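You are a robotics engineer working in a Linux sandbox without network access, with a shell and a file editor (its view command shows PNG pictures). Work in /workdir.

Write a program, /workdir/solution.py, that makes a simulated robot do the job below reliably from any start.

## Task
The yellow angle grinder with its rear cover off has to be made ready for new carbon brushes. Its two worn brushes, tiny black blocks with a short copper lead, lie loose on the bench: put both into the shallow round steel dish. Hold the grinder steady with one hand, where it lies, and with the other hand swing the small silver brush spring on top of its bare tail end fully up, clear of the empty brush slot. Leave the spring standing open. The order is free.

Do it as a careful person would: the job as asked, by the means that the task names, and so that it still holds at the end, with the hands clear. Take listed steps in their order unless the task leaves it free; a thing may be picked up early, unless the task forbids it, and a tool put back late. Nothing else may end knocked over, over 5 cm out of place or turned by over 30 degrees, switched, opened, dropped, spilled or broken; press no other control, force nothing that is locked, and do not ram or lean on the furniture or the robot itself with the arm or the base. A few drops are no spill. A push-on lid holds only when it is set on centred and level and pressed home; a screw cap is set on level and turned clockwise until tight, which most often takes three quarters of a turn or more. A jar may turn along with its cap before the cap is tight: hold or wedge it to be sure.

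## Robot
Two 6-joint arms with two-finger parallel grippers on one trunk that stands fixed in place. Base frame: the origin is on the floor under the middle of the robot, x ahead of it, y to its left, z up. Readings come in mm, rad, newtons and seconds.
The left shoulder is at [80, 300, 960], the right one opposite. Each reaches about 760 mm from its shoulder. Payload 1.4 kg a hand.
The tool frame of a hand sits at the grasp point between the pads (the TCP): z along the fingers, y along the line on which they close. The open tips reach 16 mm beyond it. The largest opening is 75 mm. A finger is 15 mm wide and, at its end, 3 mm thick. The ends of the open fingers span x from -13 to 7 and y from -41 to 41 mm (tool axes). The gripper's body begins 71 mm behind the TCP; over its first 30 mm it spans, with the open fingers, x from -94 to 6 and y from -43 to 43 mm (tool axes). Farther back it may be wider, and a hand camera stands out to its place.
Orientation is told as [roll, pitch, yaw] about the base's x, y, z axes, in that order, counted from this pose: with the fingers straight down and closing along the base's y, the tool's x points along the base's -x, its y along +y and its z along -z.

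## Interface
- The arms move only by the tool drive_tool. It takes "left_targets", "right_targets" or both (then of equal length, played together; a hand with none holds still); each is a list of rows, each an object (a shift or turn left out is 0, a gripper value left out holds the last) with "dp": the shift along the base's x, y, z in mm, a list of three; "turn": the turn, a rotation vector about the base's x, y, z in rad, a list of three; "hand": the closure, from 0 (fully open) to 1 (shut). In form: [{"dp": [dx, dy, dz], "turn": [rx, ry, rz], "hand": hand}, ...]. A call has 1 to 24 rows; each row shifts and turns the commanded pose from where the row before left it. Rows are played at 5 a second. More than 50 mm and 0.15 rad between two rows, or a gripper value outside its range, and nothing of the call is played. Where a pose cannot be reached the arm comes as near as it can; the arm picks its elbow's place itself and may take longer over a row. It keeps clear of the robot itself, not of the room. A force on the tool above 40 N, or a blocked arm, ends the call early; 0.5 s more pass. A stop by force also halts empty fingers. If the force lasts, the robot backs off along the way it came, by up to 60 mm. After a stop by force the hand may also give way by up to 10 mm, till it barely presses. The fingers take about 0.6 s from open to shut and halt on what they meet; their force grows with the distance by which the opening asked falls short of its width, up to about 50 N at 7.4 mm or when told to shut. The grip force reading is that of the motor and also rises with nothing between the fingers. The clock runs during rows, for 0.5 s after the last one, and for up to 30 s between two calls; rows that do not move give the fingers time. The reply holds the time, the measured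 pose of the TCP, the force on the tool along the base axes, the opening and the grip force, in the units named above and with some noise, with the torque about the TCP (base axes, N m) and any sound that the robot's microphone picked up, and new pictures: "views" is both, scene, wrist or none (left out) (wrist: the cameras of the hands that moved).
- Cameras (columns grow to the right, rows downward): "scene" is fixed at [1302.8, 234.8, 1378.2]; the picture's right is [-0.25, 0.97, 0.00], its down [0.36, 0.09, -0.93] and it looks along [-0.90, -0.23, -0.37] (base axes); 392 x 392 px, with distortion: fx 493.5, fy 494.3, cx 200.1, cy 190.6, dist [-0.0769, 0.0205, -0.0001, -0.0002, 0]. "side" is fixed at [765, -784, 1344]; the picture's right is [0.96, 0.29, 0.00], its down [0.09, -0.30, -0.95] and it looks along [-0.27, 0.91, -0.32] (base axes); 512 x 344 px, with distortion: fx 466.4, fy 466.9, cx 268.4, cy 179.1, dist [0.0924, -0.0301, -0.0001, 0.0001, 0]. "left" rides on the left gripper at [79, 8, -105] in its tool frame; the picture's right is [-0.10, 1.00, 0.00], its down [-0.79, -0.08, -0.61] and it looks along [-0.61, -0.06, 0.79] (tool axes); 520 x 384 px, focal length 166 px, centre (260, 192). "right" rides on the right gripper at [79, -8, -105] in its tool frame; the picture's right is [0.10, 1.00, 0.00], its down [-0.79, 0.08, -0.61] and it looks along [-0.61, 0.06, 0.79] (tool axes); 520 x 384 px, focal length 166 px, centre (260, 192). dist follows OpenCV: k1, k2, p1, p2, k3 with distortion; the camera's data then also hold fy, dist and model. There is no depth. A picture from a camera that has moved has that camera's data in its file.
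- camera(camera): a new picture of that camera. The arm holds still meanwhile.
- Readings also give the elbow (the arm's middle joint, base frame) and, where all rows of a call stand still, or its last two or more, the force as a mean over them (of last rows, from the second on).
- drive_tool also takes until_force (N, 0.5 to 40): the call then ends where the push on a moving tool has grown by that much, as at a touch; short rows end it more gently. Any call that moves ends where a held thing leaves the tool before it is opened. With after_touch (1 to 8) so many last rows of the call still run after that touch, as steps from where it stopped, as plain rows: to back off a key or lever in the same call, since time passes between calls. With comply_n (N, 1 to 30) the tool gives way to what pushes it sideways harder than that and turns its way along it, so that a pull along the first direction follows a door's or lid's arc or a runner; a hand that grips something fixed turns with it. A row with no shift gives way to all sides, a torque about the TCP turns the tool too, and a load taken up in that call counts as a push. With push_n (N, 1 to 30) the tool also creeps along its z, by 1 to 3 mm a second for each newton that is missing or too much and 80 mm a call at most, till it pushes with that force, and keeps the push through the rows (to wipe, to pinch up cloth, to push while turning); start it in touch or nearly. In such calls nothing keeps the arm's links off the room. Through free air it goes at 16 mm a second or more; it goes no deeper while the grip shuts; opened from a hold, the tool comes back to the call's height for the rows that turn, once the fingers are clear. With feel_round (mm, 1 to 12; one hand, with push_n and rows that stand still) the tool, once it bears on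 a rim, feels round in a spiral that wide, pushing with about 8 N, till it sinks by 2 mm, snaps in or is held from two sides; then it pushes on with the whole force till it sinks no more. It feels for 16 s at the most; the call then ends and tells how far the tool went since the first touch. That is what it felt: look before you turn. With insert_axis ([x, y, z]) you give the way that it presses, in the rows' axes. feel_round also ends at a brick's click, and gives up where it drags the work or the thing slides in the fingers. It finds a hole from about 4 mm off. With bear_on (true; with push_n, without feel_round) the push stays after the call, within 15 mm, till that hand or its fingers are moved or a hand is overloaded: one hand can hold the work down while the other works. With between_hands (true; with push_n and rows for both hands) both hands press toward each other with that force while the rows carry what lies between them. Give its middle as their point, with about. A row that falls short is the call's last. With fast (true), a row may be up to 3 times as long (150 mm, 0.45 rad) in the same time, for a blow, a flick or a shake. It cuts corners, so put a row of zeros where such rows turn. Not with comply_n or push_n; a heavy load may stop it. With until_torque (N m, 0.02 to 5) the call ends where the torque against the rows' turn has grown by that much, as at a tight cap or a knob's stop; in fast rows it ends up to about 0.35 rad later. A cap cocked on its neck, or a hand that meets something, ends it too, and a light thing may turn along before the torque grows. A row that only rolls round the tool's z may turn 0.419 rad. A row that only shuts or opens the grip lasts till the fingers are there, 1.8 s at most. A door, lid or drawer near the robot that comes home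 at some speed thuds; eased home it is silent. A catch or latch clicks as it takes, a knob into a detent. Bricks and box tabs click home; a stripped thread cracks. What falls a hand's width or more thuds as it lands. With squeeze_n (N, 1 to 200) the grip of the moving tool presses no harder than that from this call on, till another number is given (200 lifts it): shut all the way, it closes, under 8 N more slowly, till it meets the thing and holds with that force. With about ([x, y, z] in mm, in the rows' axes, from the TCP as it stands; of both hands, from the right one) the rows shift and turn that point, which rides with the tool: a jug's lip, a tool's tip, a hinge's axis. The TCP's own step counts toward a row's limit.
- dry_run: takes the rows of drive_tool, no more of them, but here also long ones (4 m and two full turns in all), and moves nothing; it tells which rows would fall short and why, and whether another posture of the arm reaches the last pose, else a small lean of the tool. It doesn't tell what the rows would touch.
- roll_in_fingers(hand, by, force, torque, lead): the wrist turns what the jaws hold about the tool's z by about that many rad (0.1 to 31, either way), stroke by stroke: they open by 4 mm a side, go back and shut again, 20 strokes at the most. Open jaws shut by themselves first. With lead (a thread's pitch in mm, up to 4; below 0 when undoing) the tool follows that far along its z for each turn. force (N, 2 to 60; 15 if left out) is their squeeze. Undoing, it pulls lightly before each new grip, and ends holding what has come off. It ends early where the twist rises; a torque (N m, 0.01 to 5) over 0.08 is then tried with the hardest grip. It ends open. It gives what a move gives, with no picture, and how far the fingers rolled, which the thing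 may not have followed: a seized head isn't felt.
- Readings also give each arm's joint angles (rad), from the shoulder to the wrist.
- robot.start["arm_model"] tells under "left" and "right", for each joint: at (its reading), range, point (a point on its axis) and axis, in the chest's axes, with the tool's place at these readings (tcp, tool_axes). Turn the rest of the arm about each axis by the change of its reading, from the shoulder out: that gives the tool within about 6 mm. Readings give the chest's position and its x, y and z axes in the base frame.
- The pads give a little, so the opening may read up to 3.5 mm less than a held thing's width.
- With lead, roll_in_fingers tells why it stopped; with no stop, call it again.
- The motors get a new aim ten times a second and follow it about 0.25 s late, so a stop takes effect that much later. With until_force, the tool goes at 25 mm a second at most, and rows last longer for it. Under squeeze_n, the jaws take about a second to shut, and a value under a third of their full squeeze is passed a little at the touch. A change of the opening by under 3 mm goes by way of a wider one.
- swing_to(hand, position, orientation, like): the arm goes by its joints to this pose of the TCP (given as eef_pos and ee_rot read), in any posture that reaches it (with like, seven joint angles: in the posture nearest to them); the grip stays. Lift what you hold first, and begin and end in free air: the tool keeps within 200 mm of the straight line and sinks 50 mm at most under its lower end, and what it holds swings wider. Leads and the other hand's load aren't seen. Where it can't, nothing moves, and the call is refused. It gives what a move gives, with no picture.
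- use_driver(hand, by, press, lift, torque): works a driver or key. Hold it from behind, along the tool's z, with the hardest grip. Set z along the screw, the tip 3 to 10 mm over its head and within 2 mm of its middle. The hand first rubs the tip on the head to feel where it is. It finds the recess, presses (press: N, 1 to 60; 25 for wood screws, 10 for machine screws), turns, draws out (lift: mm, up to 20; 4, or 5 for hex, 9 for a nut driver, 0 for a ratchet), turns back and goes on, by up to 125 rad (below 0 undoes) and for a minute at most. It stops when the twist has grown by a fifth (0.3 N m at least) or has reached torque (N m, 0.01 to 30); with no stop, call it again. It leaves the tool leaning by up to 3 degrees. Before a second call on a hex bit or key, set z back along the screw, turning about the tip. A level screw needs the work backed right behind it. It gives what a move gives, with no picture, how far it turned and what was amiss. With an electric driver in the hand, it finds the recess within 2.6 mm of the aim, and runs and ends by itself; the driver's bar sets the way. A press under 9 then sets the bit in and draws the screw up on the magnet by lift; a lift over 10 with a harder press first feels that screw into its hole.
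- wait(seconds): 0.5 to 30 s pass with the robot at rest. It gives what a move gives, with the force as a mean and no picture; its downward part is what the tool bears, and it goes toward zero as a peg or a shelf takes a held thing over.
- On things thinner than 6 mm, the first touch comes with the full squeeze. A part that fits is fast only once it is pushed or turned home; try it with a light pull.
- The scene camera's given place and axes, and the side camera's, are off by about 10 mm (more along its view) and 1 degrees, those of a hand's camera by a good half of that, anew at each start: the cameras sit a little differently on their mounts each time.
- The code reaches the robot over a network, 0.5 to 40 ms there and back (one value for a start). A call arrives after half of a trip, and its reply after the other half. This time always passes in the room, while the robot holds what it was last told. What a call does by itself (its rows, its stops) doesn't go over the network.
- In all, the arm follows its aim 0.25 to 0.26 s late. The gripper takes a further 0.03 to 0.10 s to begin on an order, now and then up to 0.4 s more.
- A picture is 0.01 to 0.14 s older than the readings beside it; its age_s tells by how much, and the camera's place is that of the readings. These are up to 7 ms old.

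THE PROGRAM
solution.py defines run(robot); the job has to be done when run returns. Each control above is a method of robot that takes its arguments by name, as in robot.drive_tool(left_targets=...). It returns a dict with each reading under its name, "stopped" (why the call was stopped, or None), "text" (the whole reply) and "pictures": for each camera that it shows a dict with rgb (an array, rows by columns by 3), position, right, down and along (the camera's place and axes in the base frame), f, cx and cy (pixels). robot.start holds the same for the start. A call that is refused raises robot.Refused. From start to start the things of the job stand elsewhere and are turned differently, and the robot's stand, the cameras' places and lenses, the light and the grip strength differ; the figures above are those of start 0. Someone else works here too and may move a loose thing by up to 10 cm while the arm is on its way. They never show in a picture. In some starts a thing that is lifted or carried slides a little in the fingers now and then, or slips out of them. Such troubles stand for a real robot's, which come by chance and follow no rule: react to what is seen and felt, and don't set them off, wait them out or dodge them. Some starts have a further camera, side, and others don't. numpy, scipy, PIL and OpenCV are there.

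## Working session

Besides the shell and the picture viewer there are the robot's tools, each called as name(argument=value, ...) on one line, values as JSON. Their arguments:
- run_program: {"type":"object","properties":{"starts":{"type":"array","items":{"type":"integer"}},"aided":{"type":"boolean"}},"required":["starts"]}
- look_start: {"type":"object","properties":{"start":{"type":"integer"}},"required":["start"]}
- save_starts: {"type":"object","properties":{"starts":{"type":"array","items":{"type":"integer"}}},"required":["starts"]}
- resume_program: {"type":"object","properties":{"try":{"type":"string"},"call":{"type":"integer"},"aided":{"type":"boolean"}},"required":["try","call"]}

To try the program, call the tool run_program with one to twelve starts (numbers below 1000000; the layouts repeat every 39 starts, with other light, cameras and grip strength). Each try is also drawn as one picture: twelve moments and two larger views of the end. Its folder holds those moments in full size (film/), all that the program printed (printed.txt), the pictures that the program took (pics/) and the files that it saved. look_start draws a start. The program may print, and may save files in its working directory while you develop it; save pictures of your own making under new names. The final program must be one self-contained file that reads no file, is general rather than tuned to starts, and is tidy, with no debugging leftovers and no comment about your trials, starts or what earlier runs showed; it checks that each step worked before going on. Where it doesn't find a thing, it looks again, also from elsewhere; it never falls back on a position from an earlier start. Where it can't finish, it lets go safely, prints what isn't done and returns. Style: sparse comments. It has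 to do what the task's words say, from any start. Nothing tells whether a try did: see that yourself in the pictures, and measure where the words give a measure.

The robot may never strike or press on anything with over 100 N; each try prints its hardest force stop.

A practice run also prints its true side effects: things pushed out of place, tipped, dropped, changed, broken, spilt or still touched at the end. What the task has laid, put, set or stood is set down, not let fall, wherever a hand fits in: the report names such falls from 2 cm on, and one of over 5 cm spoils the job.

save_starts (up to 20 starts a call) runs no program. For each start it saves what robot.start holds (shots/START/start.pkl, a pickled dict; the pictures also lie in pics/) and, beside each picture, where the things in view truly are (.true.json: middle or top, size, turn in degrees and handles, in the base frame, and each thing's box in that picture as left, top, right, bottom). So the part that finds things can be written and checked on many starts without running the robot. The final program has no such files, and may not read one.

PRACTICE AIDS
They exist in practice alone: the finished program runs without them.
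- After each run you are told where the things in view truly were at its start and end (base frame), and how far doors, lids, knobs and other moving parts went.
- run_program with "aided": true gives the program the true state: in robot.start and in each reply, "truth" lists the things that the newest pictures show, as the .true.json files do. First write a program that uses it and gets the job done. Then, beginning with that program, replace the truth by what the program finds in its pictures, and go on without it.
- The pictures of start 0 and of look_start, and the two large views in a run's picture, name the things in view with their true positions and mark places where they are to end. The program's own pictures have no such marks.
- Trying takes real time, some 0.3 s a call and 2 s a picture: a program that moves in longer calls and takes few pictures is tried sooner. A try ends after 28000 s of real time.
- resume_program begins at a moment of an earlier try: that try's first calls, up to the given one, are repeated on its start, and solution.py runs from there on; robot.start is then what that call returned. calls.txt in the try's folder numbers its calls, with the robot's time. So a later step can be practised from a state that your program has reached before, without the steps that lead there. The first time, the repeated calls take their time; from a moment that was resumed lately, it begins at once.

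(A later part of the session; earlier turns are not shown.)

run_program(starts=[443,482,521,372])

```text
start 443: the program ran to its end; ended at 928 s after 593 calls; force stops 0; side effects: none; picture: runs/085_start443/film.png
truly, at the start (base frame, mm): worn carbon brush middle [787.0, -50.0, 927.0], turned 13.0 degrees; steel parts dish middle [720.0, 68.0, 941.0], turned 4.0 degrees; used carbon brush middle [700.0, -76.0, 927.0], turned -90.0 degrees; angle grinder middle [581.0, 182.0, 959.0], turned 0.0 degrees; worn grinding disc middle [580.0, 298.0, 938.0], turned -90.0 degrees; rear cover middle [580.0, -241.0, 950.0], turned 1.0 degrees; disc guard middle [590.0, 269.0, 940.0], turned to -0.0 degrees (shut -40.0, open 40.0); cover screw middle [569.0, -408.0, 923.0], turned -140.0 degrees; spindle lock button middle [570.0, 257.0, 1002.0], slid to -0.0 (shut 0.0, open 4.0); solder spool middle [559.0, 442.0, 938.0], turned -90.0 degrees; grinder switch middle [615.0, 171.0, 963.0], slid to -0.0 (shut 0.0, open 12.0); cross-head screwdriver middle [569.0, -63.0, 928.0], turned -66.0 degrees; grinder cord middle [679.0, -331.0, 929.0]; tape lock slider middle [649.0, 434.0, 937.0], slid to 0.0 (shut 0.0, open 6.0); tape hook middle [653.0, 448.0, 937.0], slid to -0.0 (shut 0.0, open 48.0); tape measure middle [685.0, 431.0, 937.0], turned -87.0 degrees
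truly, at the end (base frame, mm): worn carbon brush middle [704.0, 47.0, 939.0], turned -126.0 degrees; steel parts dish middle [720.0, 65.0, 941.0], turned -1.0 degrees; used carbon brush middle [714.0, 42.0, 941.0], turned -146.0 degrees; angle grinder middle [581.0, 182.0, 959.0], turned 1.0 degrees; spindle lock button middle [570.0, 257.0, 1002.0], slid to -0.0 (shut 0.0, open 4.0); guard clamp lever middle [559.0, 321.0, 955.0], turned to -0.0 degrees (shut 0.0, open 70.0); rear cover middle [580.0, -240.0, 950.0], turned 2.0 degrees; worn grinding disc middle [579.0, 298.0, 938.0], turned -89.0 degrees; disc guard middle [590.0, 269.0, 940.0], turned to -0.0 degrees (shut -40.0, open 40.0); cover screw middle [569.0, -408.0, 923.0], turned -140.0 degrees; solder spool middle [559.0, 442.0, 938.0], turned -90.0 degrees; grinder switch middle [616.0, 171.0, 963.0], slid to -0.0 (shut 0.0, open 12.0); cross-head screwdriver middle [569.0, -62.0, 928.0], turned -67.0 degrees; grinder cord middle [680.0, -330.0, 928.0]; tape lock slider middle [649.0, 434.0, 937.0], slid to 0.0 (shut 0.0, open 6.0); tape hook middle [653.0, 448.0, 937.0], slid to -0.0 (shut 0.0, open 48.0)
truly, parts that move: disc guard turns from -40 (shut) to 40 (open) degrees: -0 at the start, -0 to -0 on the way, -0 at the end; spindle lock button slides from 0 (shut) to 4 (open) mm: -0 at the start, -0 to -0 on the way, -0 at the end; grinder switch slides from 0 (shut) to 12 (open) mm: -0 at the start, -0 to -0 on the way, -0 at the end; tape lock slider slides from 0 (shut) to 6 (open) mm: 0 at the start, 0 to 0 on the way, 0 at the end; tape hook slides from 0 (shut) to 48 (open) mm: -0 at the start, -0 to -0 on the way, -0 at the end; guard clamp lever turns from 0 (shut) to 70 (open) degrees: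 -0 at the start, -0 to -0 on the way, -0 at the end; brush box flap turns from 0 (shut) to 130 (open) degrees: -0 at the start, -0 to -0 on the way, -0 at the end; upper brush spring turns from 0 (shut) to 80 (open) degrees: 0 at the start, 0 to 80 on the way, 80 at the end
drags 8 leads 10 pinches 10 shut 6.2 4.1 releases 2 hold 57.4 pushes 15 27 watch 6 16 78 80

start 482: the program ran to its end; ended at 836 s after 535 calls; force stops 0; side effects: none; picture: runs/085_start482/film.png
truly, at the start (base frame, mm): worn carbon brush middle [787.0, -50.0, 927.0], turned 13.0 degrees; steel parts dish middle [720.0, 68.0, 941.0], turned 4.0 degrees; used carbon brush middle [700.0, -76.0, 927.0], turned -90.0 degrees; angle grinder middle [581.0, 182.0, 959.0], turned 0.0 degrees; guard clamp lever middle [559.0, 321.0, 955.0], turned to -0.0 degrees (shut 0.0, open 70.0); worn grinding disc middle [580.0, 298.0, 938.0], turned -90.0 degrees; cover screw middle [569.0, -408.0, 923.0], turned -140.0 degrees; disc guard middle [590.0, 269.0, 940.0], turned to -0.0 degrees (shut -40.0, open 40.0); rear cover middle [580.0, -241.0, 950.0], turned 1.0 degrees; spindle lock button middle [570.0, 257.0, 1002.0], slid to -0.0 (shut 0.0, open 4.0); solder spool middle [559.0, 442.0, 938.0], turned -90.0 degrees; grinder switch middle [615.0, 171.0, 963.0], slid to -0.0 (shut 0.0, open 12.0); cross-head screwdriver middle [569.0, -63.0, 928.0], turned -66.0 degrees; grinder cord middle [679.0, -331.0, 929.0]; tape lock slider middle [649.0, 434.0, 937.0], slid to 0.0 (shut 0.0, open 6.0); tape hook middle [653.0, 448.0, 937.0], slid to -0.0 (shut 0.0, open 48.0)
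truly, at the end (base frame, mm): worn carbon brush middle [717.0, 99.0, 937.0], turned 133.0 degrees; steel parts dish middle [720.0, 68.0, 941.0], turned 4.0 degrees; used carbon brush middle [687.0, 100.0, 937.0], turned 122.0 degrees; angle grinder middle [582.0, 183.0, 959.0], turned 1.0 degrees; spindle lock button middle [570.0, 257.0, 1002.0], slid to -0.0 (shut 0.0, open 4.0); guard clamp lever middle [558.0, 321.0, 955.0], turned to -0.0 degrees (shut 0.0, open 70.0); rear cover middle [583.0, -242.0, 950.0], turned 5.0 degrees; worn grinding disc middle [579.0, 298.0, 938.0], turned -89.0 degrees; disc guard middle [590.0, 269.0, 940.0], turned to -0.0 degrees (shut -40.0, open 40.0); solder spool middle [559.0, 442.0, 938.0], turned -90.0 degrees; grinder switch middle [617.0, 171.0, 963.0], slid to -0.0 (shut 0.0, open 12.0); cross-head screwdriver middle [569.0, -62.0, 928.0], turned -67.0 degrees; grinder cord middle [680.0, -330.0, 928.0]; tape lock slider middle [649.0, 434.0, 937.0], slid to 0.0 (shut 0.0, open 6.0); tape hook middle [653.0, 448.0, 937.0], slid to -0.0 (shut 0.0, open 48.0); tape measure middle [685.0, 431.0, 937.0], turned -87.0 degrees
truly, parts that move: guard clamp lever turns from 0 (shut) to 70 (open) degrees: -0 at the start, -0 to -0 on the way, -0 at the end; disc guard turns from -40 (shut) to 40 (open) degrees: -0 at the start, -0 to -0 on the way, -0 at the end; spindle lock button slides from 0 (shut) to 4 (open) mm: -0 at the start, -0 to -0 on the way, -0 at the end; grinder switch slides from 0 (shut) to 12 (open) mm: -0 at the start, -0 to -0 on the way, -0 at the end; tape lock slider slides from 0 (shut) to 6 (open) mm: 0 at the start, 0 to 0 on the way, 0 at the end; tape hook slides from 0 (shut) to 48 (open)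 mm: -0 at the start, -0 to -0 on the way, -0 at the end; brush box flap turns from 0 (shut) to 130 (open) degrees: -0 at the start, -0 to -0 on the way, -0 at the end; upper brush spring turns from 0 (shut) to 80 (open) degrees: 0 at the start, 0 to 80 on the way, 80 at the end
drags 3 leads 16 pinches 5 shut 6.3 5.2 releases 2 hold 57.0 pushes 23 watch 3 81 85

start 521: the program ran to its end; ended at 681 s after 454 calls; force stops 0; side effects: none; picture: runs/085_start521/film.png
truly, at the start (base frame, mm): worn carbon brush middle [787.0, -50.0, 927.0], turned 13.0 degrees; steel parts dish middle [720.0, 68.0, 941.0], turned 4.0 degrees; used carbon brush middle [700.0, -76.0, 927.0], turned -90.0 degrees; angle grinder middle [581.0, 182.0, 959.0], turned 0.0 degrees; worn grinding disc middle [580.0, 298.0, 938.0], turned -90.0 degrees; disc guard middle [590.0, 269.0, 940.0], turned to -0.0 degrees (shut -40.0, open 40.0); rear cover middle [580.0, -241.0, 950.0], turned 1.0 degrees; cover screw middle [569.0, -408.0, 923.0], turned -140.0 degrees; spindle lock button middle [570.0, 257.0, 1002.0], slid to -0.0 (shut 0.0, open 4.0); solder spool middle [559.0, 442.0, 938.0], turned -90.0 degrees; grinder switch middle [615.0, 171.0, 963.0], slid to -0.0 (shut 0.0, open 12.0); cross-head screwdriver middle [569.0, -63.0, 928.0], turned -66.0 degrees; grinder cord middle [679.0, -331.0, 929.0]; tape lock slider middle [649.0, 434.0, 937.0], slid to 0.0 (shut 0.0, open 6.0); tape hook middle [653.0, 448.0, 937.0], slid to -0.0 (shut 0.0, open 48.0); tape measure middle [685.0, 431.0, 937.0], turned -87.0 degrees
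truly, at the end (base frame, mm): worn carbon brush middle [717.0, 68.0, 937.0], turned 18.0 degrees; steel parts dish middle [720.0, 67.0, 941.0], turned 3.0 degrees; used carbon brush middle [720.0, 48.0, 937.0], turned -167.0 degrees; angle grinder middle [579.0, 182.0, 959.0], turned -2.0 degrees; spindle lock button middle [572.0, 257.0, 1002.0], slid to -0.0 (shut 0.0, open 4.0); guard clamp lever middle [564.0, 322.0, 955.0], turned to -0.0 degrees (shut 0.0, open 70.0); rear cover middle [580.0, -241.0, 950.0], turned 6.0 degrees; worn grinding disc middle [583.0, 297.0, 938.0], turned -92.0 degrees; disc guard middle [592.0, 268.0, 940.0], turned to -0.0 degrees (shut -40.0, open 40.0); cover screw middle [569.0, -408.0, 923.0], turned -140.0 degrees; solder spool middle [559.0, 442.0, 938.0], turned -90.0 degrees; grinder switch middle [613.0, 169.0, 963.0], slid to -0.0 (shut 0.0, open 12.0); cross-head screwdriver middle [571.0, -62.0, 928.0], turned -68.0 degrees; grinder cord middle [679.0, -330.0, 928.0]; tape lock slider middle [649.0, 434.0, 937.0], slid to 0.0 (shut 0.0, open 6.0); tape hook middle [653.0, 448.0, 937.0], slid to -0.0 (shut 0.0, open 48.0)
truly, parts that move: disc guard turns from -40 (shut) to 40 (open) degrees: -0 at the start, -0 to -0 on the way, -0 at the end; spindle lock button slides from 0 (shut) to 4 (open) mm: -0 at the start, -0 to -0 on the way, -0 at the end; grinder switch slides from 0 (shut) to 12 (open) mm: -0 at the start, -0 to -0 on the way, -0 at the end; tape lock slider slides from 0 (shut) to 6 (open) mm: 0 at the start, 0 to 0 on the way, 0 at the end; tape hook slides from 0 (shut) to 48 (open) mm: -0 at the start, -0 to -0 on the way, -0 at the end; guard clamp lever turns from 0 (shut) to 70 (open) degrees: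 -0 at the start, -0 to -0 on the way, -0 at the end; brush box flap turns from 0 (shut) to 130 (open) degrees: -0 at the start, -0 to -0 on the way, -0 at the end; upper brush spring turns from 0 (shut) to 80 (open) degrees: 0 at the start, 0 to 80 on the way, 80 at the end
drags 4 leads 6 pinches 6 shut 6.1 3.9 releases 2 hold 57.1 pushes 33 watch 6 81 78 80

start 372: the program ran to its end; ended at 443 s after 301 calls; force stops 0; side effects: none; picture: runs/085_start372/film.png
truly, at the start (base frame, mm): worn carbon brush middle [790.0, -69.0, 927.0], turned -113.0 degrees; steel parts dish middle [715.0, 30.0, 941.0], turned -90.0 degrees; used carbon brush middle [700.0, -126.0, 927.0], turned -90.0 degrees; angle grinder middle [581.0, 132.0, 959.0], turned 0.0 degrees; guard clamp lever middle [559.0, 271.0, 955.0], turned to -0.0 degrees (shut 0.0, open 70.0); solder spool middle [559.0, 392.0, 938.0], turned -90.0 degrees; rear cover middle [580.0, -291.0, 950.0], turned 1.0 degrees; worn grinding disc middle [580.0, 248.0, 938.0], turned -90.0 degrees; disc guard middle [590.0, 219.0, 940.0], turned to -0.0 degrees (shut -40.0, open 40.0); spindle lock button middle [570.0, 207.0, 1002.0], slid to -0.0 (shut 0.0, open 4.0); cover screw middle [569.0, -458.0, 923.0], turned -140.0 degrees; cross-head screwdriver middle [569.0, -113.0, 928.0], turned -66.0 degrees; tape hook middle [653.0, 398.0, 937.0], slid to -0.0 (shut 0.0, open 48.0); grinder switch middle [615.0, 121.0, 963.0], slid to -0.0 (shut 0.0, open 12.0); grinder cord middle [679.0, -381.0, 929.0]; tape measure middle [685.0, 381.0, 937.0], turned -87.0 degrees
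truly, at the end (base frame, mm): worn carbon brush middle [732.0, 34.0, 937.0], turned -125.0 degrees; steel parts dish middle [717.0, 31.0, 941.0], turned -88.0 degrees; used carbon brush middle [690.0, 18.0, 939.0], turned 170.0 degrees; angle grinder middle [581.0, 132.0, 959.0], turned 0.0 degrees; spindle lock button middle [570.0, 207.0, 1002.0], slid to -0.0 (shut 0.0, open 4.0); rear cover middle [580.0, -290.0, 950.0], turned 2.0 degrees; guard clamp lever middle [560.0, 271.0, 955.0], turned to -0.0 degrees (shut 0.0, open 70.0); solder spool middle [559.0, 392.0, 938.0], turned -90.0 degrees; worn grinding disc middle [580.0, 247.0, 938.0], turned -90.0 degrees; disc guard middle [590.0, 218.0, 940.0], turned to 0.0 degrees (shut -40.0, open 40.0); cross-head screwdriver middle [569.0, -112.0, 928.0], turned -67.0 degrees; tape lock slider middle [649.0, 384.0, 937.0], slid to 0.0 (shut 0.0, open 6.0); tape hook middle [653.0, 398.0, 937.0], slid to -0.0 (shut 0.0, open 48.0); grinder switch middle [615.0, 121.0, 963.0], slid to -0.0 (shut 0.0, open 12.0); grinder cord middle [679.0, -380.0, 928.0]; tape measure middle [685.0, 381.0, 937.0], turned -87.0 degrees
truly, parts that move: guard clamp lever turns from 0 (shut) to 70 (open) degrees: -0 at the start, -0 to -0 on the way, -0 at the end; disc guard turns from -40 (shut) to 40 (open) degrees: -0 at the start, -0 to -0 on the way, 0 at the end; spindle lock button slides from 0 (shut) to 4 (open) mm: -0 at the start, -0 to -0 on the way, -0 at the end; tape hook slides from 0 (shut) to 48 (open) mm: -0 at the start, -0 to -0 on the way, -0 at the end; grinder switch slides from 0 (shut) to 12 (open) mm: -0 at the start, -0 to -0 on the way, -0 at the end; tape lock slider slides from 0 (shut) to 6 (open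) mm: 0 at the start, 0 to 0 on the way, 0 at the end; spare switch rocker turns from -10 (shut) to 10 (open) degrees: -10 at the start, -10 to -10 on the way, -10 at the end; brush box flap turns from 0 (shut) to 130 (open) degrees: -0 at the start, -0 to -0 on the way, -0 at the end
drags 0 leads 3 pinches 2 shut 6.6 3.4 releases 2 hold 58.7 pushes 26 watch 9 81 79
```

```bash
cd /workdir; for s in 443 482 521 372; do echo == $s; grep -E "close 0.[2-9]|pinch cost|dragged|lifted" runs/085_start$s/dbg.txt | sed -E 's/^lead.*close/close/; s/ others.*//; s/^sight[^o]*over/over/; s/(dragged \[[^]]*\]).*/\1/; s/^sight.*(shut.*)/\1/' | cut -c1-110 | head -22; done
```

```text
== 443
close 0.63 [ 0.3 -0.2 -0.8] u [272.   0.   0.]
pinch cost 0.02 lean 0.71 tilt -0.61 open 14 bend 0.79 gap 16.1 [-2.5 -0.1 -2.3]
shut 6.2 lifted 6.1
close 0.53 [ 6.   2.9 -2.6] w [13.  0.  0.]
pinch cost 0.53 lean 1.19 tilt -0.93 open 12 bend 0.44 gap 4.4 [ 2.6 -1.4  0.1]
over [-0.3  0.  12.6] on [-2.4 -0.1 -0.7] 2 dragged [-45.  -19.9  -2.1]
close 0.60 [17.8 10.9 11. ] w [13.  0.  0.]
pinch cost 0.54 lean 1.18 tilt -0.93 open 13 bend 0.43 gap 4.2 [ 2.4 -1.4 -0. ]
over [-0.2 -0.9 12. ] on [-2.7 -0.8 -0.5] 2 dragged [-48.7 -21.4  -2.8]
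close 0.52 [18.5 12.  10.3] w [13.  0.  0.]
pinch cost 0.55 lean 1.25 tilt -0.88 open 13 bend 0.43 gap 3.8 [ 2.8 -1.5  0.2]
over [-0.9  0.9  7.2] on [-2.6  1.1 -0.7] 2 dragged [-46.5 -20.5  -3.1]
close 0.51 [18.7 10.5  9.8] w [13.  0.  0.]
pinch cost 0.57 lean 1.20 tilt -0.93 open 12 bend 0.43 gap 3.3 [ 3.  -1.1  0.4]
over [ 0.8 -0.9 11.4] on [-2.2 -1.5 -0.8] 3 dragged [-47.1 -22.   -4.7]
close 0.45 [19.3 10.2  1.2] w [13. 60.  0.]
pinch cost 1.22 lean 1.18 tilt -0.82 open 12 bend 0.42 gap 7.9 [ 8.2 -2.3 14.4]
over [ 1.1  0.7 10.6] on [-0.9  0.6  0.2] 4 dragged [-48.2 -18.8  -3.2]
close 0.53 [10.3  9.4 10.2] w [13.  0.  0.]
pinch cost 0.47 lean 1.13 tilt -0.90 open 12 bend 0.42 gap 8.4 [ 2.3 -1.8 -0.3]
over [-0.2  3.6 10.3] on [-2.2  2.3 -0.3] 2 dragged [-47.1 -18.5  -4.1]
close 0.49 [19.7 10.9  1. ] w [13. 60.  0.]
== 482
close 0.59 [-0.6  0.1 -2.1] u [273.   0.   0.]
pinch cost 0.02 lean 0.71 tilt -0.61 open 13 bend 0.80 gap 16.5 [-2.6 -0.1 -2.2]
shut 6.3 lifted 6.3
close 0.40 [ 1.1  2.9 -0.7] w [14.  0.  0.]
pinch cost 0.54 lean 1.26 tilt -0.87 open 13 bend 0.43 gap 4.3 [ 3.3 -1.8  0.6]
over [0.  0.2 6.9] on [-0.3  0.3 -0.1] 3 dragged [-46.5 -21.4  -3.7]
close 0.51 [-4.   0.3  1. ] w [15. 60.  0.]
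pinch cost 0.89 lean 1.07 tilt -0.67 open 12 bend 0.41 gap 8.8 [ 5.2 -4.2 14.1]
over [ 2.  -5.2 10.6] on [-2.5 -6.4  1.7] 4 dragged [-47.8 -26.6   1.6]
close 0.44 [ 2.2  0.1 -3.5] w [ 5. 60.  0.]
pinch cost 0.47 lean 0.94 tilt -0.44 open 15 bend 0.40 gap 10.7 [ 6.  -7.8 10.4]
over [ 0.3 -3.  12.2] on [0.4 0.3 0.2] 0 dragged [-41.3 -22.   -0. ]
close 0.35 [ 2.6 -1.2 -1.4] w [59.  0. 90.]
pinch cost 0.08 lean 0.77 tilt -0.00 open 22 bend 0.73 gap 15.9 [-5.5 -2.2 10.1]
shut 5.2 lifted 5.2
== 521
close 0.57 [-1.   0.9 -1. ] u [272.   0.   0.]
pinch cost 0.02 lean 0.72 tilt -0.61 open 13 bend 0.82 gap 15.4 [-2.6 -0.1 -2.3]
shut 6.1 lifted 6.1
close 0.45 [-0.3  0.5  0.8] w [16.  0.  0.]
pinch cost 0.53 lean 1.26 tilt -0.87 open 12 bend 0.44 gap 4.7 [ 2.1 -1.9 -0.1]
over [ 1.1 -4.6  8.1] on [-0.6 -5.   0.8] 4 dragged [-46.2 -25.3  -2.4]
close 0.61 [26.4 14.3  3.2] w [317.   0. -90.]
pinch cost 1.65 lean 1.21 tilt -0.85 open 12 bend 0.44 gap 8.9 [ 9.3 -2.1 14.8]
over [-0.2 -0.2 10.7] on [-2.6 -1.   2.5] 4 dragged [-48.7 -19.8  -0.3]
close 0.45 [-6.9  3.5 12.1] w [9. 0. 0.]
pinch cost 0.31 lean 1.02 tilt -0.81 open 20 bend 0.43 gap 6.7 [-5.2  0.   1.8]
over [-0.8  0.1  5.3] on [-2.8 -0.1  0.8] 4 dragged [-51.8 -19.8 -12.4]
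close 0.44 [-5.3  2.1 11.7] w [11.  0.  0.]
pinch cost 0.17 lean 0.89 tilt -0.70 open 16 bend 0.60 gap 14.4 [-4.6 -1.4  0.8]
over [ 2.  -6.   9.1] on [0.8 0.  0.1] 4 dragged [-44.3 -20.2   1.7]
close 0.47 [-21.7  -6.2  11.8] w [12.  0.  0.]
pinch cost 0.11 lean 0.90 tilt 0.67 open 22 bend 0.64 gap 11.1 [2.9 1.3 0.2]
shut 3.9 lifted 3.9
== 372
close 0.57 [-0.7  2.9 -0.8] u [270.   0.   0.]
pinch cost 0.02 lean 0.82 tilt 0.53 open 14 bend 0.83 gap 16.0 [ 1.  -0.1 -1.8]
shut 6.6 lifted 6.6
close 0.49 [-0.5  3.9 -2.3] w [246.   0.   0.]
pinch cost 0.12 lean 1.13 tilt -0.90 open 12 bend 0.58 gap 9.8 [ 2.3 -0.  -0.4]
shut 3.4 lifted 3.4
```

```bash
cd /workdir; ls; wc -l src/*.py solution.py; ls runs | tail -5; cat dev/build.py
```

```text
dev
pics
runs
shots
solution.py
src
start0
   514 src/a_core.py
   100 src/b_room.py
   250 src/c_find.py
   201 src/d_rig.py
    51 src/e_map.py
   351 src/f_brush.py
   179 src/g_spring.py
    21 src/h_run.py
  1764 solution.py
  3431 total
084_start365
085_start372
085_start443
085_start482
085_start521
import sys,glob,re
src='\n\n'.join(open(f).read().rstrip('\n')+'\n' for f in sorted(glob.glob('/workdir/src/*.py')))
if sys.argv[1]=='final': src=''.join(l for l in src.splitlines(True) if not l.rstrip().endswith('#dbg'))
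else: src+=open('/workdir/dev/hooks.py').read()
if len(sys.argv)>2: src+=open(sys.argv[2]).read()
compile(src,'s','exec');open('/workdir/solution.py','w').write(src);print(src.count('\n'),'lines')
```

```bash
cd /workdir; cat src/f_brush.py
```

```text
# --------------------------------------------------------------- the brushes

def evolve(rng, cost, plans, steps):
    """The cheapest plan that is bred from these over some generations, and its cost."""
    for k in range(9):
        costs = cost(plans)
        best = plans[np.argsort(costs)[:max(80 - 10 * k, 10)]]
        children = best[np.arange(1200) % len(best)] + rng.normal(size=(1200, len(steps))) * steps * 0.75 ** k
        plans = np.vstack([best, children])
    return best[:1], costs.min()


def hover_point(target, rotation):
    return target - 45 * rotation[..., 2] + 4 * UP


def pinch_risk(brush, position, rotation, opening):
    """Roughly the chance that a pinch fails, for many tool poses and openings."""
    def in_tool(points):
        x, y, z = np.moveaxis((points - position[:, None]) @ rotation, -1, 0)
        slanted = np.interp(z, [-20, 0, 13, TIP_END], [33, 13, 7, TIP_HALF_WIDTH])
        return np.min([TIP_END - z, 6.7 - x, 0.9 * (x + slanted)], 0), np.abs(y), z

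    half, tilt = opening[:, None] / 2, np.abs(rotation[:, 2, 1:2])
    # The terminal or the block has to lie well between the pads; a tilted hand gets at nothing that is low.
    depth, aside, _ = in_tool(brush.grips)
    low = np.interp(brush.grips[:, 2] - brush.floor, [2.5, 9], [1.6, 0.05])
    risk = (0.11 * np.logaddexp(0, 2 - depth) + 0.003 * aside ** 2 + low * tilt ** 2).min(1)

    depth, aside, z = in_tool(brush.points)
    struck = (np.min([aside - half, half + 4 - aside, depth], 0) / 4 + 0.75).clip(0, 1)
    risk += 0.035 * (struck ** 2 * (TIP_END + 1 - z).clip(0, 6)).max(1)
    # A finger that closes onto a far end of the brush first tips it over.
    risk += 0.001 * ((depth / 5 + 1).clip(0, 1) * (aside - 5).clip(0) ** 2).max(1)

    depth, aside, _ = in_tool(brush.others[::2])
    risk += 0.25 * np.log1p(((np.minimum(depth, half + 4 - aside) / 2 + 0.75).clip(0, 1).sum(1) / 15) ** 2)

    corners = np.abs(rotation[:, 2, 0]) * TIP_HALF_WIDTH + tilt[:, 0] * (opening / 2 + FINGERTIP_THICKNESS)
    lowest = position[:, 2] + rotation[:, 2, 2] * (TIP_END - 0.5) - corners - brush.floor
    return risk + 0.02 * np.logaddexp(0, -lowest) ** 3


def plan_pinch(rig, arm, brush):
    """The cost of the best pinch; where its pinch point goes, the tool's axes, and the opening to approach with."""
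    def unpack(plans):
        return plans[:, :3], attitude(*plans[:, 3:6].T), plans[:, 6].clip(*PINCH_OPENINGS)

    def cost(plans):
        target, rotation, opening = unpack(plans)
        position = target - rotation @ PINCH_POINT
        hover = hover_point(position, rotation)
        strain = np.maximum(*(rig.strain(arm, p, rotation, PINCH_OPENINGS[1], 18, 16) for p in (position, hover)))
        hidden = ~rig.room.in_sight(brush.terminal, hover + rotation @ arm.lens()[0])
        return pinch_risk(brush, position, rotation, opening) + 0.1 * strain + 0.3 * hidden

    count, rng = 100000, rig.rng
    plans = np.c_[brush.grips[rng.integers(0, 2, count)] + rng.normal(0, 2, (count, 3)),
                  rig.angles(arm, brush.terminal, count), rng.uniform(*PINCH_OPENINGS, count)]
    target, rotation, _ = unpack(plans)
    position = target - rotation @ PINCH_POINT
    spheres = hand_spheres(arm, 0)[FINGER_SPHERES:]
    gap = (position[:, 2:] + rotation[:, 2] @ spheres[:, :3].T - spheres[:, 3]).min(1) - brush.floor
    leeway = np.minimum(arm.inverse(position, rotation)[1], gap / 200).clip(max=0.05)
    best, least = evolve(rng, cost, plans[np.argsort(-leeway, kind="stable")[:6000]], [1.5, 1.5, 1.5, 0.12, 0.08, 0.15, 2.5])
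    target, rotation, opening = (part[0] for part in unpack(best))
    position = target - rotation @ PINCH_POINT  #dbg
    print("pinch cost %.2f lean %.2f tilt %.2f open %.0f bend %.2f" % (least, best[0, 4], rotation[2, 1], opening, arm.inverse(position, rotation)[0][2]),  #dbg
          "gap %.1f" % np.minimum(*rig.clearances(arm, position, rotation, 15))[FINGER_SPHERES:].min(), (brush.terminal - target) @ rotation, "others", len(brush.others))  #dbg
    return least, (target, rotation, opening)


def plan_drag(rig, arm, brush, opening):
    """The cost of the best drag; the lower fingertip in the tool, where it comes to rest, the tool's axes and the stroke."""
    middle = np.r_[(brush.grips[1] + brush.points.mean(0))[:2] / 2, brush.floor]
    outline, corners = brush.points - middle, grid([-94, 6], [-43, 43], [-68])

    def unpack(plans):
        rotation, beyond = attitude(*plans[:, :3].T), plans[:, 3:]
        outward, slope = unit(rotation[:, :, 2] * [1, 1, 0]), np.tan((FINGER_LEVEL - plans[:, 1:2]).clip(0, 1))
        height = (outline[:, 2] - slope * (beyond - outward @ outline.T).clip(0)).max(1).clip(1)
        tip = np.sign(rotation[:, 2, 1:2]) * [0, -opening / 2 - FINGERTIP_THICKNESS, 0] + TIP_END * UP
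        return tip, middle + beyond * outward + np.outer(height, UP), rotation, -DRAG_STROKE * outward

    def cost(plans):
        tip, rest, rotation, stroke = unpack(plans)
        position = rest - np.einsum("nij,nj->ni", rotation, tip)
        strain = np.maximum(*(rig.strain(arm, p, rotation, opening, 18, 16) for p in (position, position + stroke)))
        way = middle + 8 * UP + stroke[:, None] * np.c_[[0.4, 0.6, 0.8, 1]]
        crowded = (1 - rig.room.gaps(way).min(1) / 25).clip(0)
        grounded = (1 - (position[:, 2] + (rotation[:, 2] @ corners.T).min(1) - brush.floor) / 14).clip(0)
        return (strain + 1.5 * crowded ** 2 + 4 * grounded ** 2 + 4 * (plans[:, 3] / 17 - 1) ** 2
                + 3 * rotation[:, 2, 0] ** 2 + 2 * (plans[:, 1] - 0.75) ** 2)

    plans = np.c_[rig.angles(arm, middle, 8000), rig.rng.uniform(8, 17, 8000)]
    best, least = evolve(rig.rng, cost, plans, [0.12, 0.08, 0.15, 2])
    tip, rest, rotation, stroke = (part[0] for part in unpack(best))  #dbg
    position = rest - rotation @ tip  #dbg
    print("drag cost %.2f open %.0f reach %.0f" % (least, opening, arm.reach(middle)), (best[0] - [arm.azimuth(middle), 0, 0, 0]).round(2).tolist(), "bend %.2f" % arm.inverse(position, rotation)[0][2],  #dbg
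          "gap %.1f height %.1f" % (np.minimum(*rig.clearances(arm, position, rotation, opening))[FINGER_SPHERES:].min(), rest[2] - brush.floor))  #dbg
    return least, [opening] + [part[0] for part in unpack(best)]


def drag_brush(rig, arm, brush, opening, tip, rest, rotation, stroke):
    """Lay a finger lightly over the far side of a brush and draw it nearer."""
    over = (brush.points[:, 2].max() - rest[2] + 6) * UP - rotation @ tip
    if not rig.travel(arm, arm.inverse(rest + over + 24 * UP + 0.6 * stroke, rotation)[0], opening=opening):
        return
    rig.glide(arm, rest + over + 6 * UP + 0.5 * stroke, rotation, step=3)
    shift, clarity = brush.sight(rig.look(arm))
    print("sight", shift, "%.2f" % clarity, end=" ")  #dbg
    rest = rest + shift * (clarity > 0.7)
    rig.glide(arm, rest + over, rotation, step=3, onward=True)
    print("over", arm.locate(tip) - rest, end=" ")  #dbg
    SNAP(rig, arm)  #dbg
    if rotation[2, 2] < -0.4:
        rig.settle(arm, rest + 2 * UP, tip, 2.5)

    # Pressed on hard or by the whole arm, the fingertip would topple the brush outward.
    bow = arm.signs[3] * np.eye(6)[3] / 240
    for _ in range(5):
        high = arm.locate(tip)[2] - rest[2]
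        if high < 0.3 or not rig.sweep(arm, arm.aim + (0.6 * high + 0.7) * bow, step=3):
            break
    print("on", arm.locate(tip) - rest, _, end=" ")  #dbg
    SNAP(rig, arm)  #dbg
    shares = np.linspace(0, 1, 15)
    path = np.array([arm.inverse(rest + share * stroke - rotation @ tip, rotation)[0] for share in shares])
    rig.sweep(arm, *(arm.aim + path - path[0] + np.outer(shares * DRAG_SINK, bow))[1:], step=5)
    print("dragged", arm.locate(tip) - rest, arm.force, np.degrees(arm.aim - arm.q))  #dbg
    SNAP(rig, arm)  #dbg
    rig.sweep(arm, arm.raised(arm.q, 0.06), step=10)


def pick_brush(rig, arm, brush, planned, rotation, opening):
    """Pinch the brush and lift it; return the pose of the pinch, or None if nothing is held."""
    back, offset = -rotation[:, 2], rotation @ PINCH_POINT
    hover = hover_point(planned, rotation)
    # A stretched arm jitters when it is corrected, so it advances in strokes that never turn back.
    stretched = back[2] < 0.54

    def advance(point, tolerance, onward=stretched):
        if not rig.glide(arm, point - offset, rotation, step=3, onward=onward):
            return np.inf
        return rig.settle(arm, point, PINCH_POINT, tolerance)

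    def grasp(point):
        for rise in (0, 2, 3.5):
            if advance(point + rise * UP, 2 if stretched else 1.2) > 2.7:
                break
            print((arm.locate(PINCH_POINT) - point) @ rotation, end=" ")  #dbg
            for squeeze in (5, 15):
                rig.drive(arm, [], opening=0, rest=6, squeeze_n=squeeze)
            print("shut", arm.opening, end=" ")  #dbg
            too_much = brush.leaning and arm.opening > TERMINAL_WIDTH and rise < 3
            if holds_brush(arm) and not too_much:
                return True
            rig.drive(arm, [], opening=opening, rest=4)
            if not too_much:
                break
        return False

    if not rig.travel(arm, arm.inverse(hover - offset, rotation)[0], opening=opening):
        return None
    shift, clarity = brush.sight(rig.look(arm))
    print("sight", shift, "%.2f" % clarity, end=" ")  #dbg
    target, held = planned + shift * (clarity > 0.7), False
    if advance(target + 28 * back, 5, False) < 8:
        if clarity < 0.7:
            shift, clarity = brush.sight(rig.look(arm))
            print(shift, "%.2f" % clarity, end=" ")  #dbg
            target = planned + shift
        if clarity > 0.7 and advance(target + 12 * back, 4 if stretched else 1.5) < 5:
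            shift, clarity = brush.sight(rig.look(arm))
            print(shift, "%.2f" % clarity, (arm.locate(PINCH_POINT) - target - 12 * back) @ rotation, end=" ")  #dbg
            if clarity > 0.7:
                target += 0.7 * (planned + shift - target)
            held = grasp(target)
    rig.glide(arm, target + 20 * back + 22 * UP - offset, rotation, step=5)
    print("lifted", arm.opening)  #dbg
    return (target, rotation) if held and holds_brush(arm) else None


def holds_brush(arm):
    return arm.gripping and 1.2 < arm.opening < RELEASE_OPENING + 3


def plan_release(rig, arm, taken):
    """A place just over the dish's floor, apart from the taken ones, and tool axes that reach it."""
    room, count = rig.room, 60000
    radius, bearing, extra = rig.rng.uniform([0, 0, -25], [40, 2 * np.pi, 25], (count, 3)).T
    target = np.r_[room.dish[:2], room.bench] + radius[:, None] * heading(bearing) + np.outer(RELEASE_HEIGHT + extra.clip(0), UP)
    rotation = attitude(*rig.angles(arm, room.dish, count).T)
    cost = rig.strain(arm, target - rotation @ PINCH_POINT, rotation, RELEASE_OPENING, 0, 10)
    cost += 0.2 * (radius / 36) ** 2 + (extra.clip(0) / 12) ** 2 + 0.03 * np.linalg.norm(rotation - arm.pose()[1], axis=(1, 2)) ** 2
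    for offset in taken:
        cost += (1 - np.linalg.norm((target - room.dish - offset)[:, :2], axis=1) / 35).clip(0) ** 2 * 3
    if cost.min() > BARRED:
        raise Failure("the dish is out of reach")
    k = cost.argmin()
    position = target - rotation @ PINCH_POINT  #dbg
    print("release cost %.2f lean %.2f tilt %.2f bend %.2f" % (cost[k], np.arccos(-rotation[k, 2, 2]), rotation[k, 2, 1], arm.inverse(position[k], rotation[k])[0][2]),  #dbg
          "gap %.1f" % rig.clearances(arm, position[k], rotation[k], RELEASE_OPENING)[0].min(), target[k] - room.dish+[0,0,room.dish[2]-room.bench])  #dbg
    return target[k], rotation[k]


def track_dish(room, views, doubt, reach=130):
    """Follow the dish if it shows farther from its place than these pictures can err; return whether it shows."""
    dish, fit = find_dish(views, Area(room.dish - reach, room.dish + reach, 2), room.bench)
    print("dish", dish - room.dish if fit > 0.3 else "", "%.2f" % fit, end=" ")  #dbg
    if fit > 0.3 and np.hypot(*(dish - room.dish)[:2]) > doubt:
        room.dish = dish
    return fit > 0.3


def inspect_dish(rig, arm):
    room = rig.room
    for distances, extent, reach in (((120, 300), 60, 130), ((200, 380), 120, 200), ((200, 380), 120, 400)):
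        views = rig.inspect(arm, np.r_[room.dish[:2], room.bench + DISH_FLOOR], 3, distances, extent, steepness=0.8)
        if len(views) > 1 and track_dish(room, views, 3, reach):
            return views
    raise Failure("the dish is not to be seen")


def set_down(rig, arm, target, rotation):
    """Lower the pinched brush from above onto the target and let go of it."""
    position = target - rotation @ PINCH_POINT
    above = arm.raised(arm.inverse(position, rotation)[0], 0.1)
    rig.glide(arm, position + 8 * UP, rotation)
    rig.glide(arm, position, rotation, step=4)
    rig.settle(arm, target, PINCH_POINT, 2.5)
    print("down", arm.locate(PINCH_POINT) - target, arm.opening)  #dbg
    rig.drive(arm, [], opening=max(RELEASE_OPENING, arm.opening + 5), rest=4)
    rig.glide(arm, position + 15 * UP, rotation, step=5, opening=RELEASE_OPENING + 9)
    rig.sweep(arm, above, step=10)


def carry_to_dish(rig, arm, taken):
    """Set the pinched brush down in the dish; return False if it is lost on the way."""
    room = rig.room
    for doubt in (8, 12, 16, 20):
        dish = room.dish
        target, rotation = plan_release(rig, arm, taken)
        arrived = rig.travel(arm, arm.raised(arm.inverse(target - rotation @ PINCH_POINT, rotation)[0], 0.1))
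        if not holds_brush(arm):
            return False
        if arrived and track_dish(room, [rig.look(arm)], doubt) and room.dish is dish:
            set_down(rig, arm, target, rotation)
            taken.append(target - dish)
            return True
        inspect_dish(rig, arm)
    raise Failure("the hand does not get over the dish")


class Search:
    """Leads to brushes on the bench: spots to look at closely, and regions to look over for such spots."""

    def __init__(self, rig):
        self.rig, self.leads, self.refuted, self.looks = rig, [], [], 0
        (x0, y0), (x1, y1) = WORKSPACE
        for arm, corners in ((rig.right, ((x0, y0), (x1, 100))), (rig.left, ((x0, -100), (x1, y1)))):
            self.add_spots([view for view in rig.survey.views if view.arm is arm], Area(*corners, 1.25))
        for place in grid(np.arange(x0 + 120, x1 - 100, 170), np.arange(y0 + 120, y1, 170), [rig.room.bench]):
            if rig.room.on_bench(place):
                self.leads.append((0.2 - np.linalg.norm(place - rig.room.dish) / 8000, place, True))

    def add_spots(self, views, area):
        room = self.rig.room
        for score, terminal in find_brushes(views, area, room.bench, 10):
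            score *= 1 if room.on_bench(terminal) else 0.4
            score *= 1 if room.gaps(np.r_[terminal[:2], room.bench + 12][None])[0] > 4 else 0.6
            score *= 0.5 ** sum(np.linalg.norm(terminal - places, axis=1).min() < 15 for places in self.refuted)
            known = [k for k, (_, place, wide) in enumerate(self.leads) if not wide and np.linalg.norm(terminal - place) < 15]
            if known:
                score = max(score, self.leads.pop(known[0])[0])
            if score > 0.15 and np.hypot(*(terminal - room.dish)[:2]) > DISH_RADIUS - 10:
                self.leads.append((score, terminal, False))

    def follow(self, place, wide):
        """Look here before anywhere else."""
        self.leads.append((1, np.r_[place[:2], self.rig.room.bench], wide))

    def next_brush(self):
        """The arm to use, and the brush."""
        rig, room = self.rig, self.rig.room
        while self.leads and self.looks < 40:
            self.looks += 1
            self.leads.sort(key=lambda lead: lead[0])
            promise, place, wide = self.leads.pop()
            arm = rig.take_arm(lambda a: max(a.reach(place), a.reach(room.dish) - 45))
            views = rig.inspect(arm, place, *((4, (150, 320), 100, 0.8) if wide else (3, (80, 260), 30)))
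            print("\nlead %.2f" % promise, place.round(), wide, arm.name, len(views), end=" ")  #dbg
            if len(views) < 2:
                continue
            track_dish(room, views, 18)
            if wide:
                self.add_spots(views, Area(place - 170, place + 170, 1))
                continue
            brush = Brush(views, place, room.bench)
            aside = np.hypot(*(brush.terminal - place)[:2]) > 18
            if brush.doubtful or aside and brush.likeness > 0.08:
                views += rig.inspect(arm, brush.terminal, 2, (80, 260), 30)
                brush = Brush(views, brush.terminal if aside else place, room.bench)
            print("close %.2f" % brush.likeness, brush.terminal - place, "wu"[brush.form[1][2] > 3], np.degrees(brush.pose[3:]).round())  #dbg
            KEEP(views, place, brush.likeness, brush.terminal)  #dbg
            if brush.likeness > 0.22:
                if np.hypot(*(brush.terminal - place)[:2]) > 12:
                    self.leads.append((promise / 2, place, False))
                return arm, brush
            self.refuted.append((place, brush.terminal))
            if promise == 1 or promise > 0.27 and brush.brass < 0.2:
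                self.leads.append((0.26, place, True))
        raise Failure("no further brush is to be seen")


def stow_brushes(rig):
    search, taken, carried, stowed, drags = Search(rig), [], 0, 0, 0
    for _ in range(20):
        arm, brush = search.next_brush()
        MARK('brush%d' % _)  #dbg
        cost, plan = plan_pinch(rig, arm, brush)
        if cost > 0.1 + 0.15 * brush.leaning + 0.02 * drags and drags < 8:
            drag_cost, drag = min((plan_drag(rig, arm, brush, opening) for opening in DRAG_OPENINGS), key=lambda p: p[0])
            if drag_cost < min(0.3 + 2 * cost, 3):
                drag_brush(rig, arm, brush, *drag)
                drags += 1
                search.follow(brush.terminal + 0.4 * drag[-1], False)
                continue
        if cost > 1:
            continue
        pinch = pick_brush(rig, arm, brush, *plan)
        if pinch is None:
            search.follow(brush.terminal, False)
            continue
        carried += 1
        try:
            carry_to_dish(rig, arm, taken)
        finally:
            if holds_brush(arm) and rig.travel(arm, arm.raised(arm.inverse(pinch[0] - pinch[1] @ PINCH_POINT, pinch[1])[0], 0.1)):
                set_down(rig, arm, *pinch)
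        last = arm.locate(PINCH_POINT)
        for _ in range(2):
            count = count_terminals(inspect_dish(rig, arm), rig.room.dish, rig.room.bench)
            if count > stowed:
                break
        else:
            search.follow(last, True)
        stowed = min(count, carried)
        if stowed >= 2:
            return
    raise Failure("a brush cannot be picked up")
```

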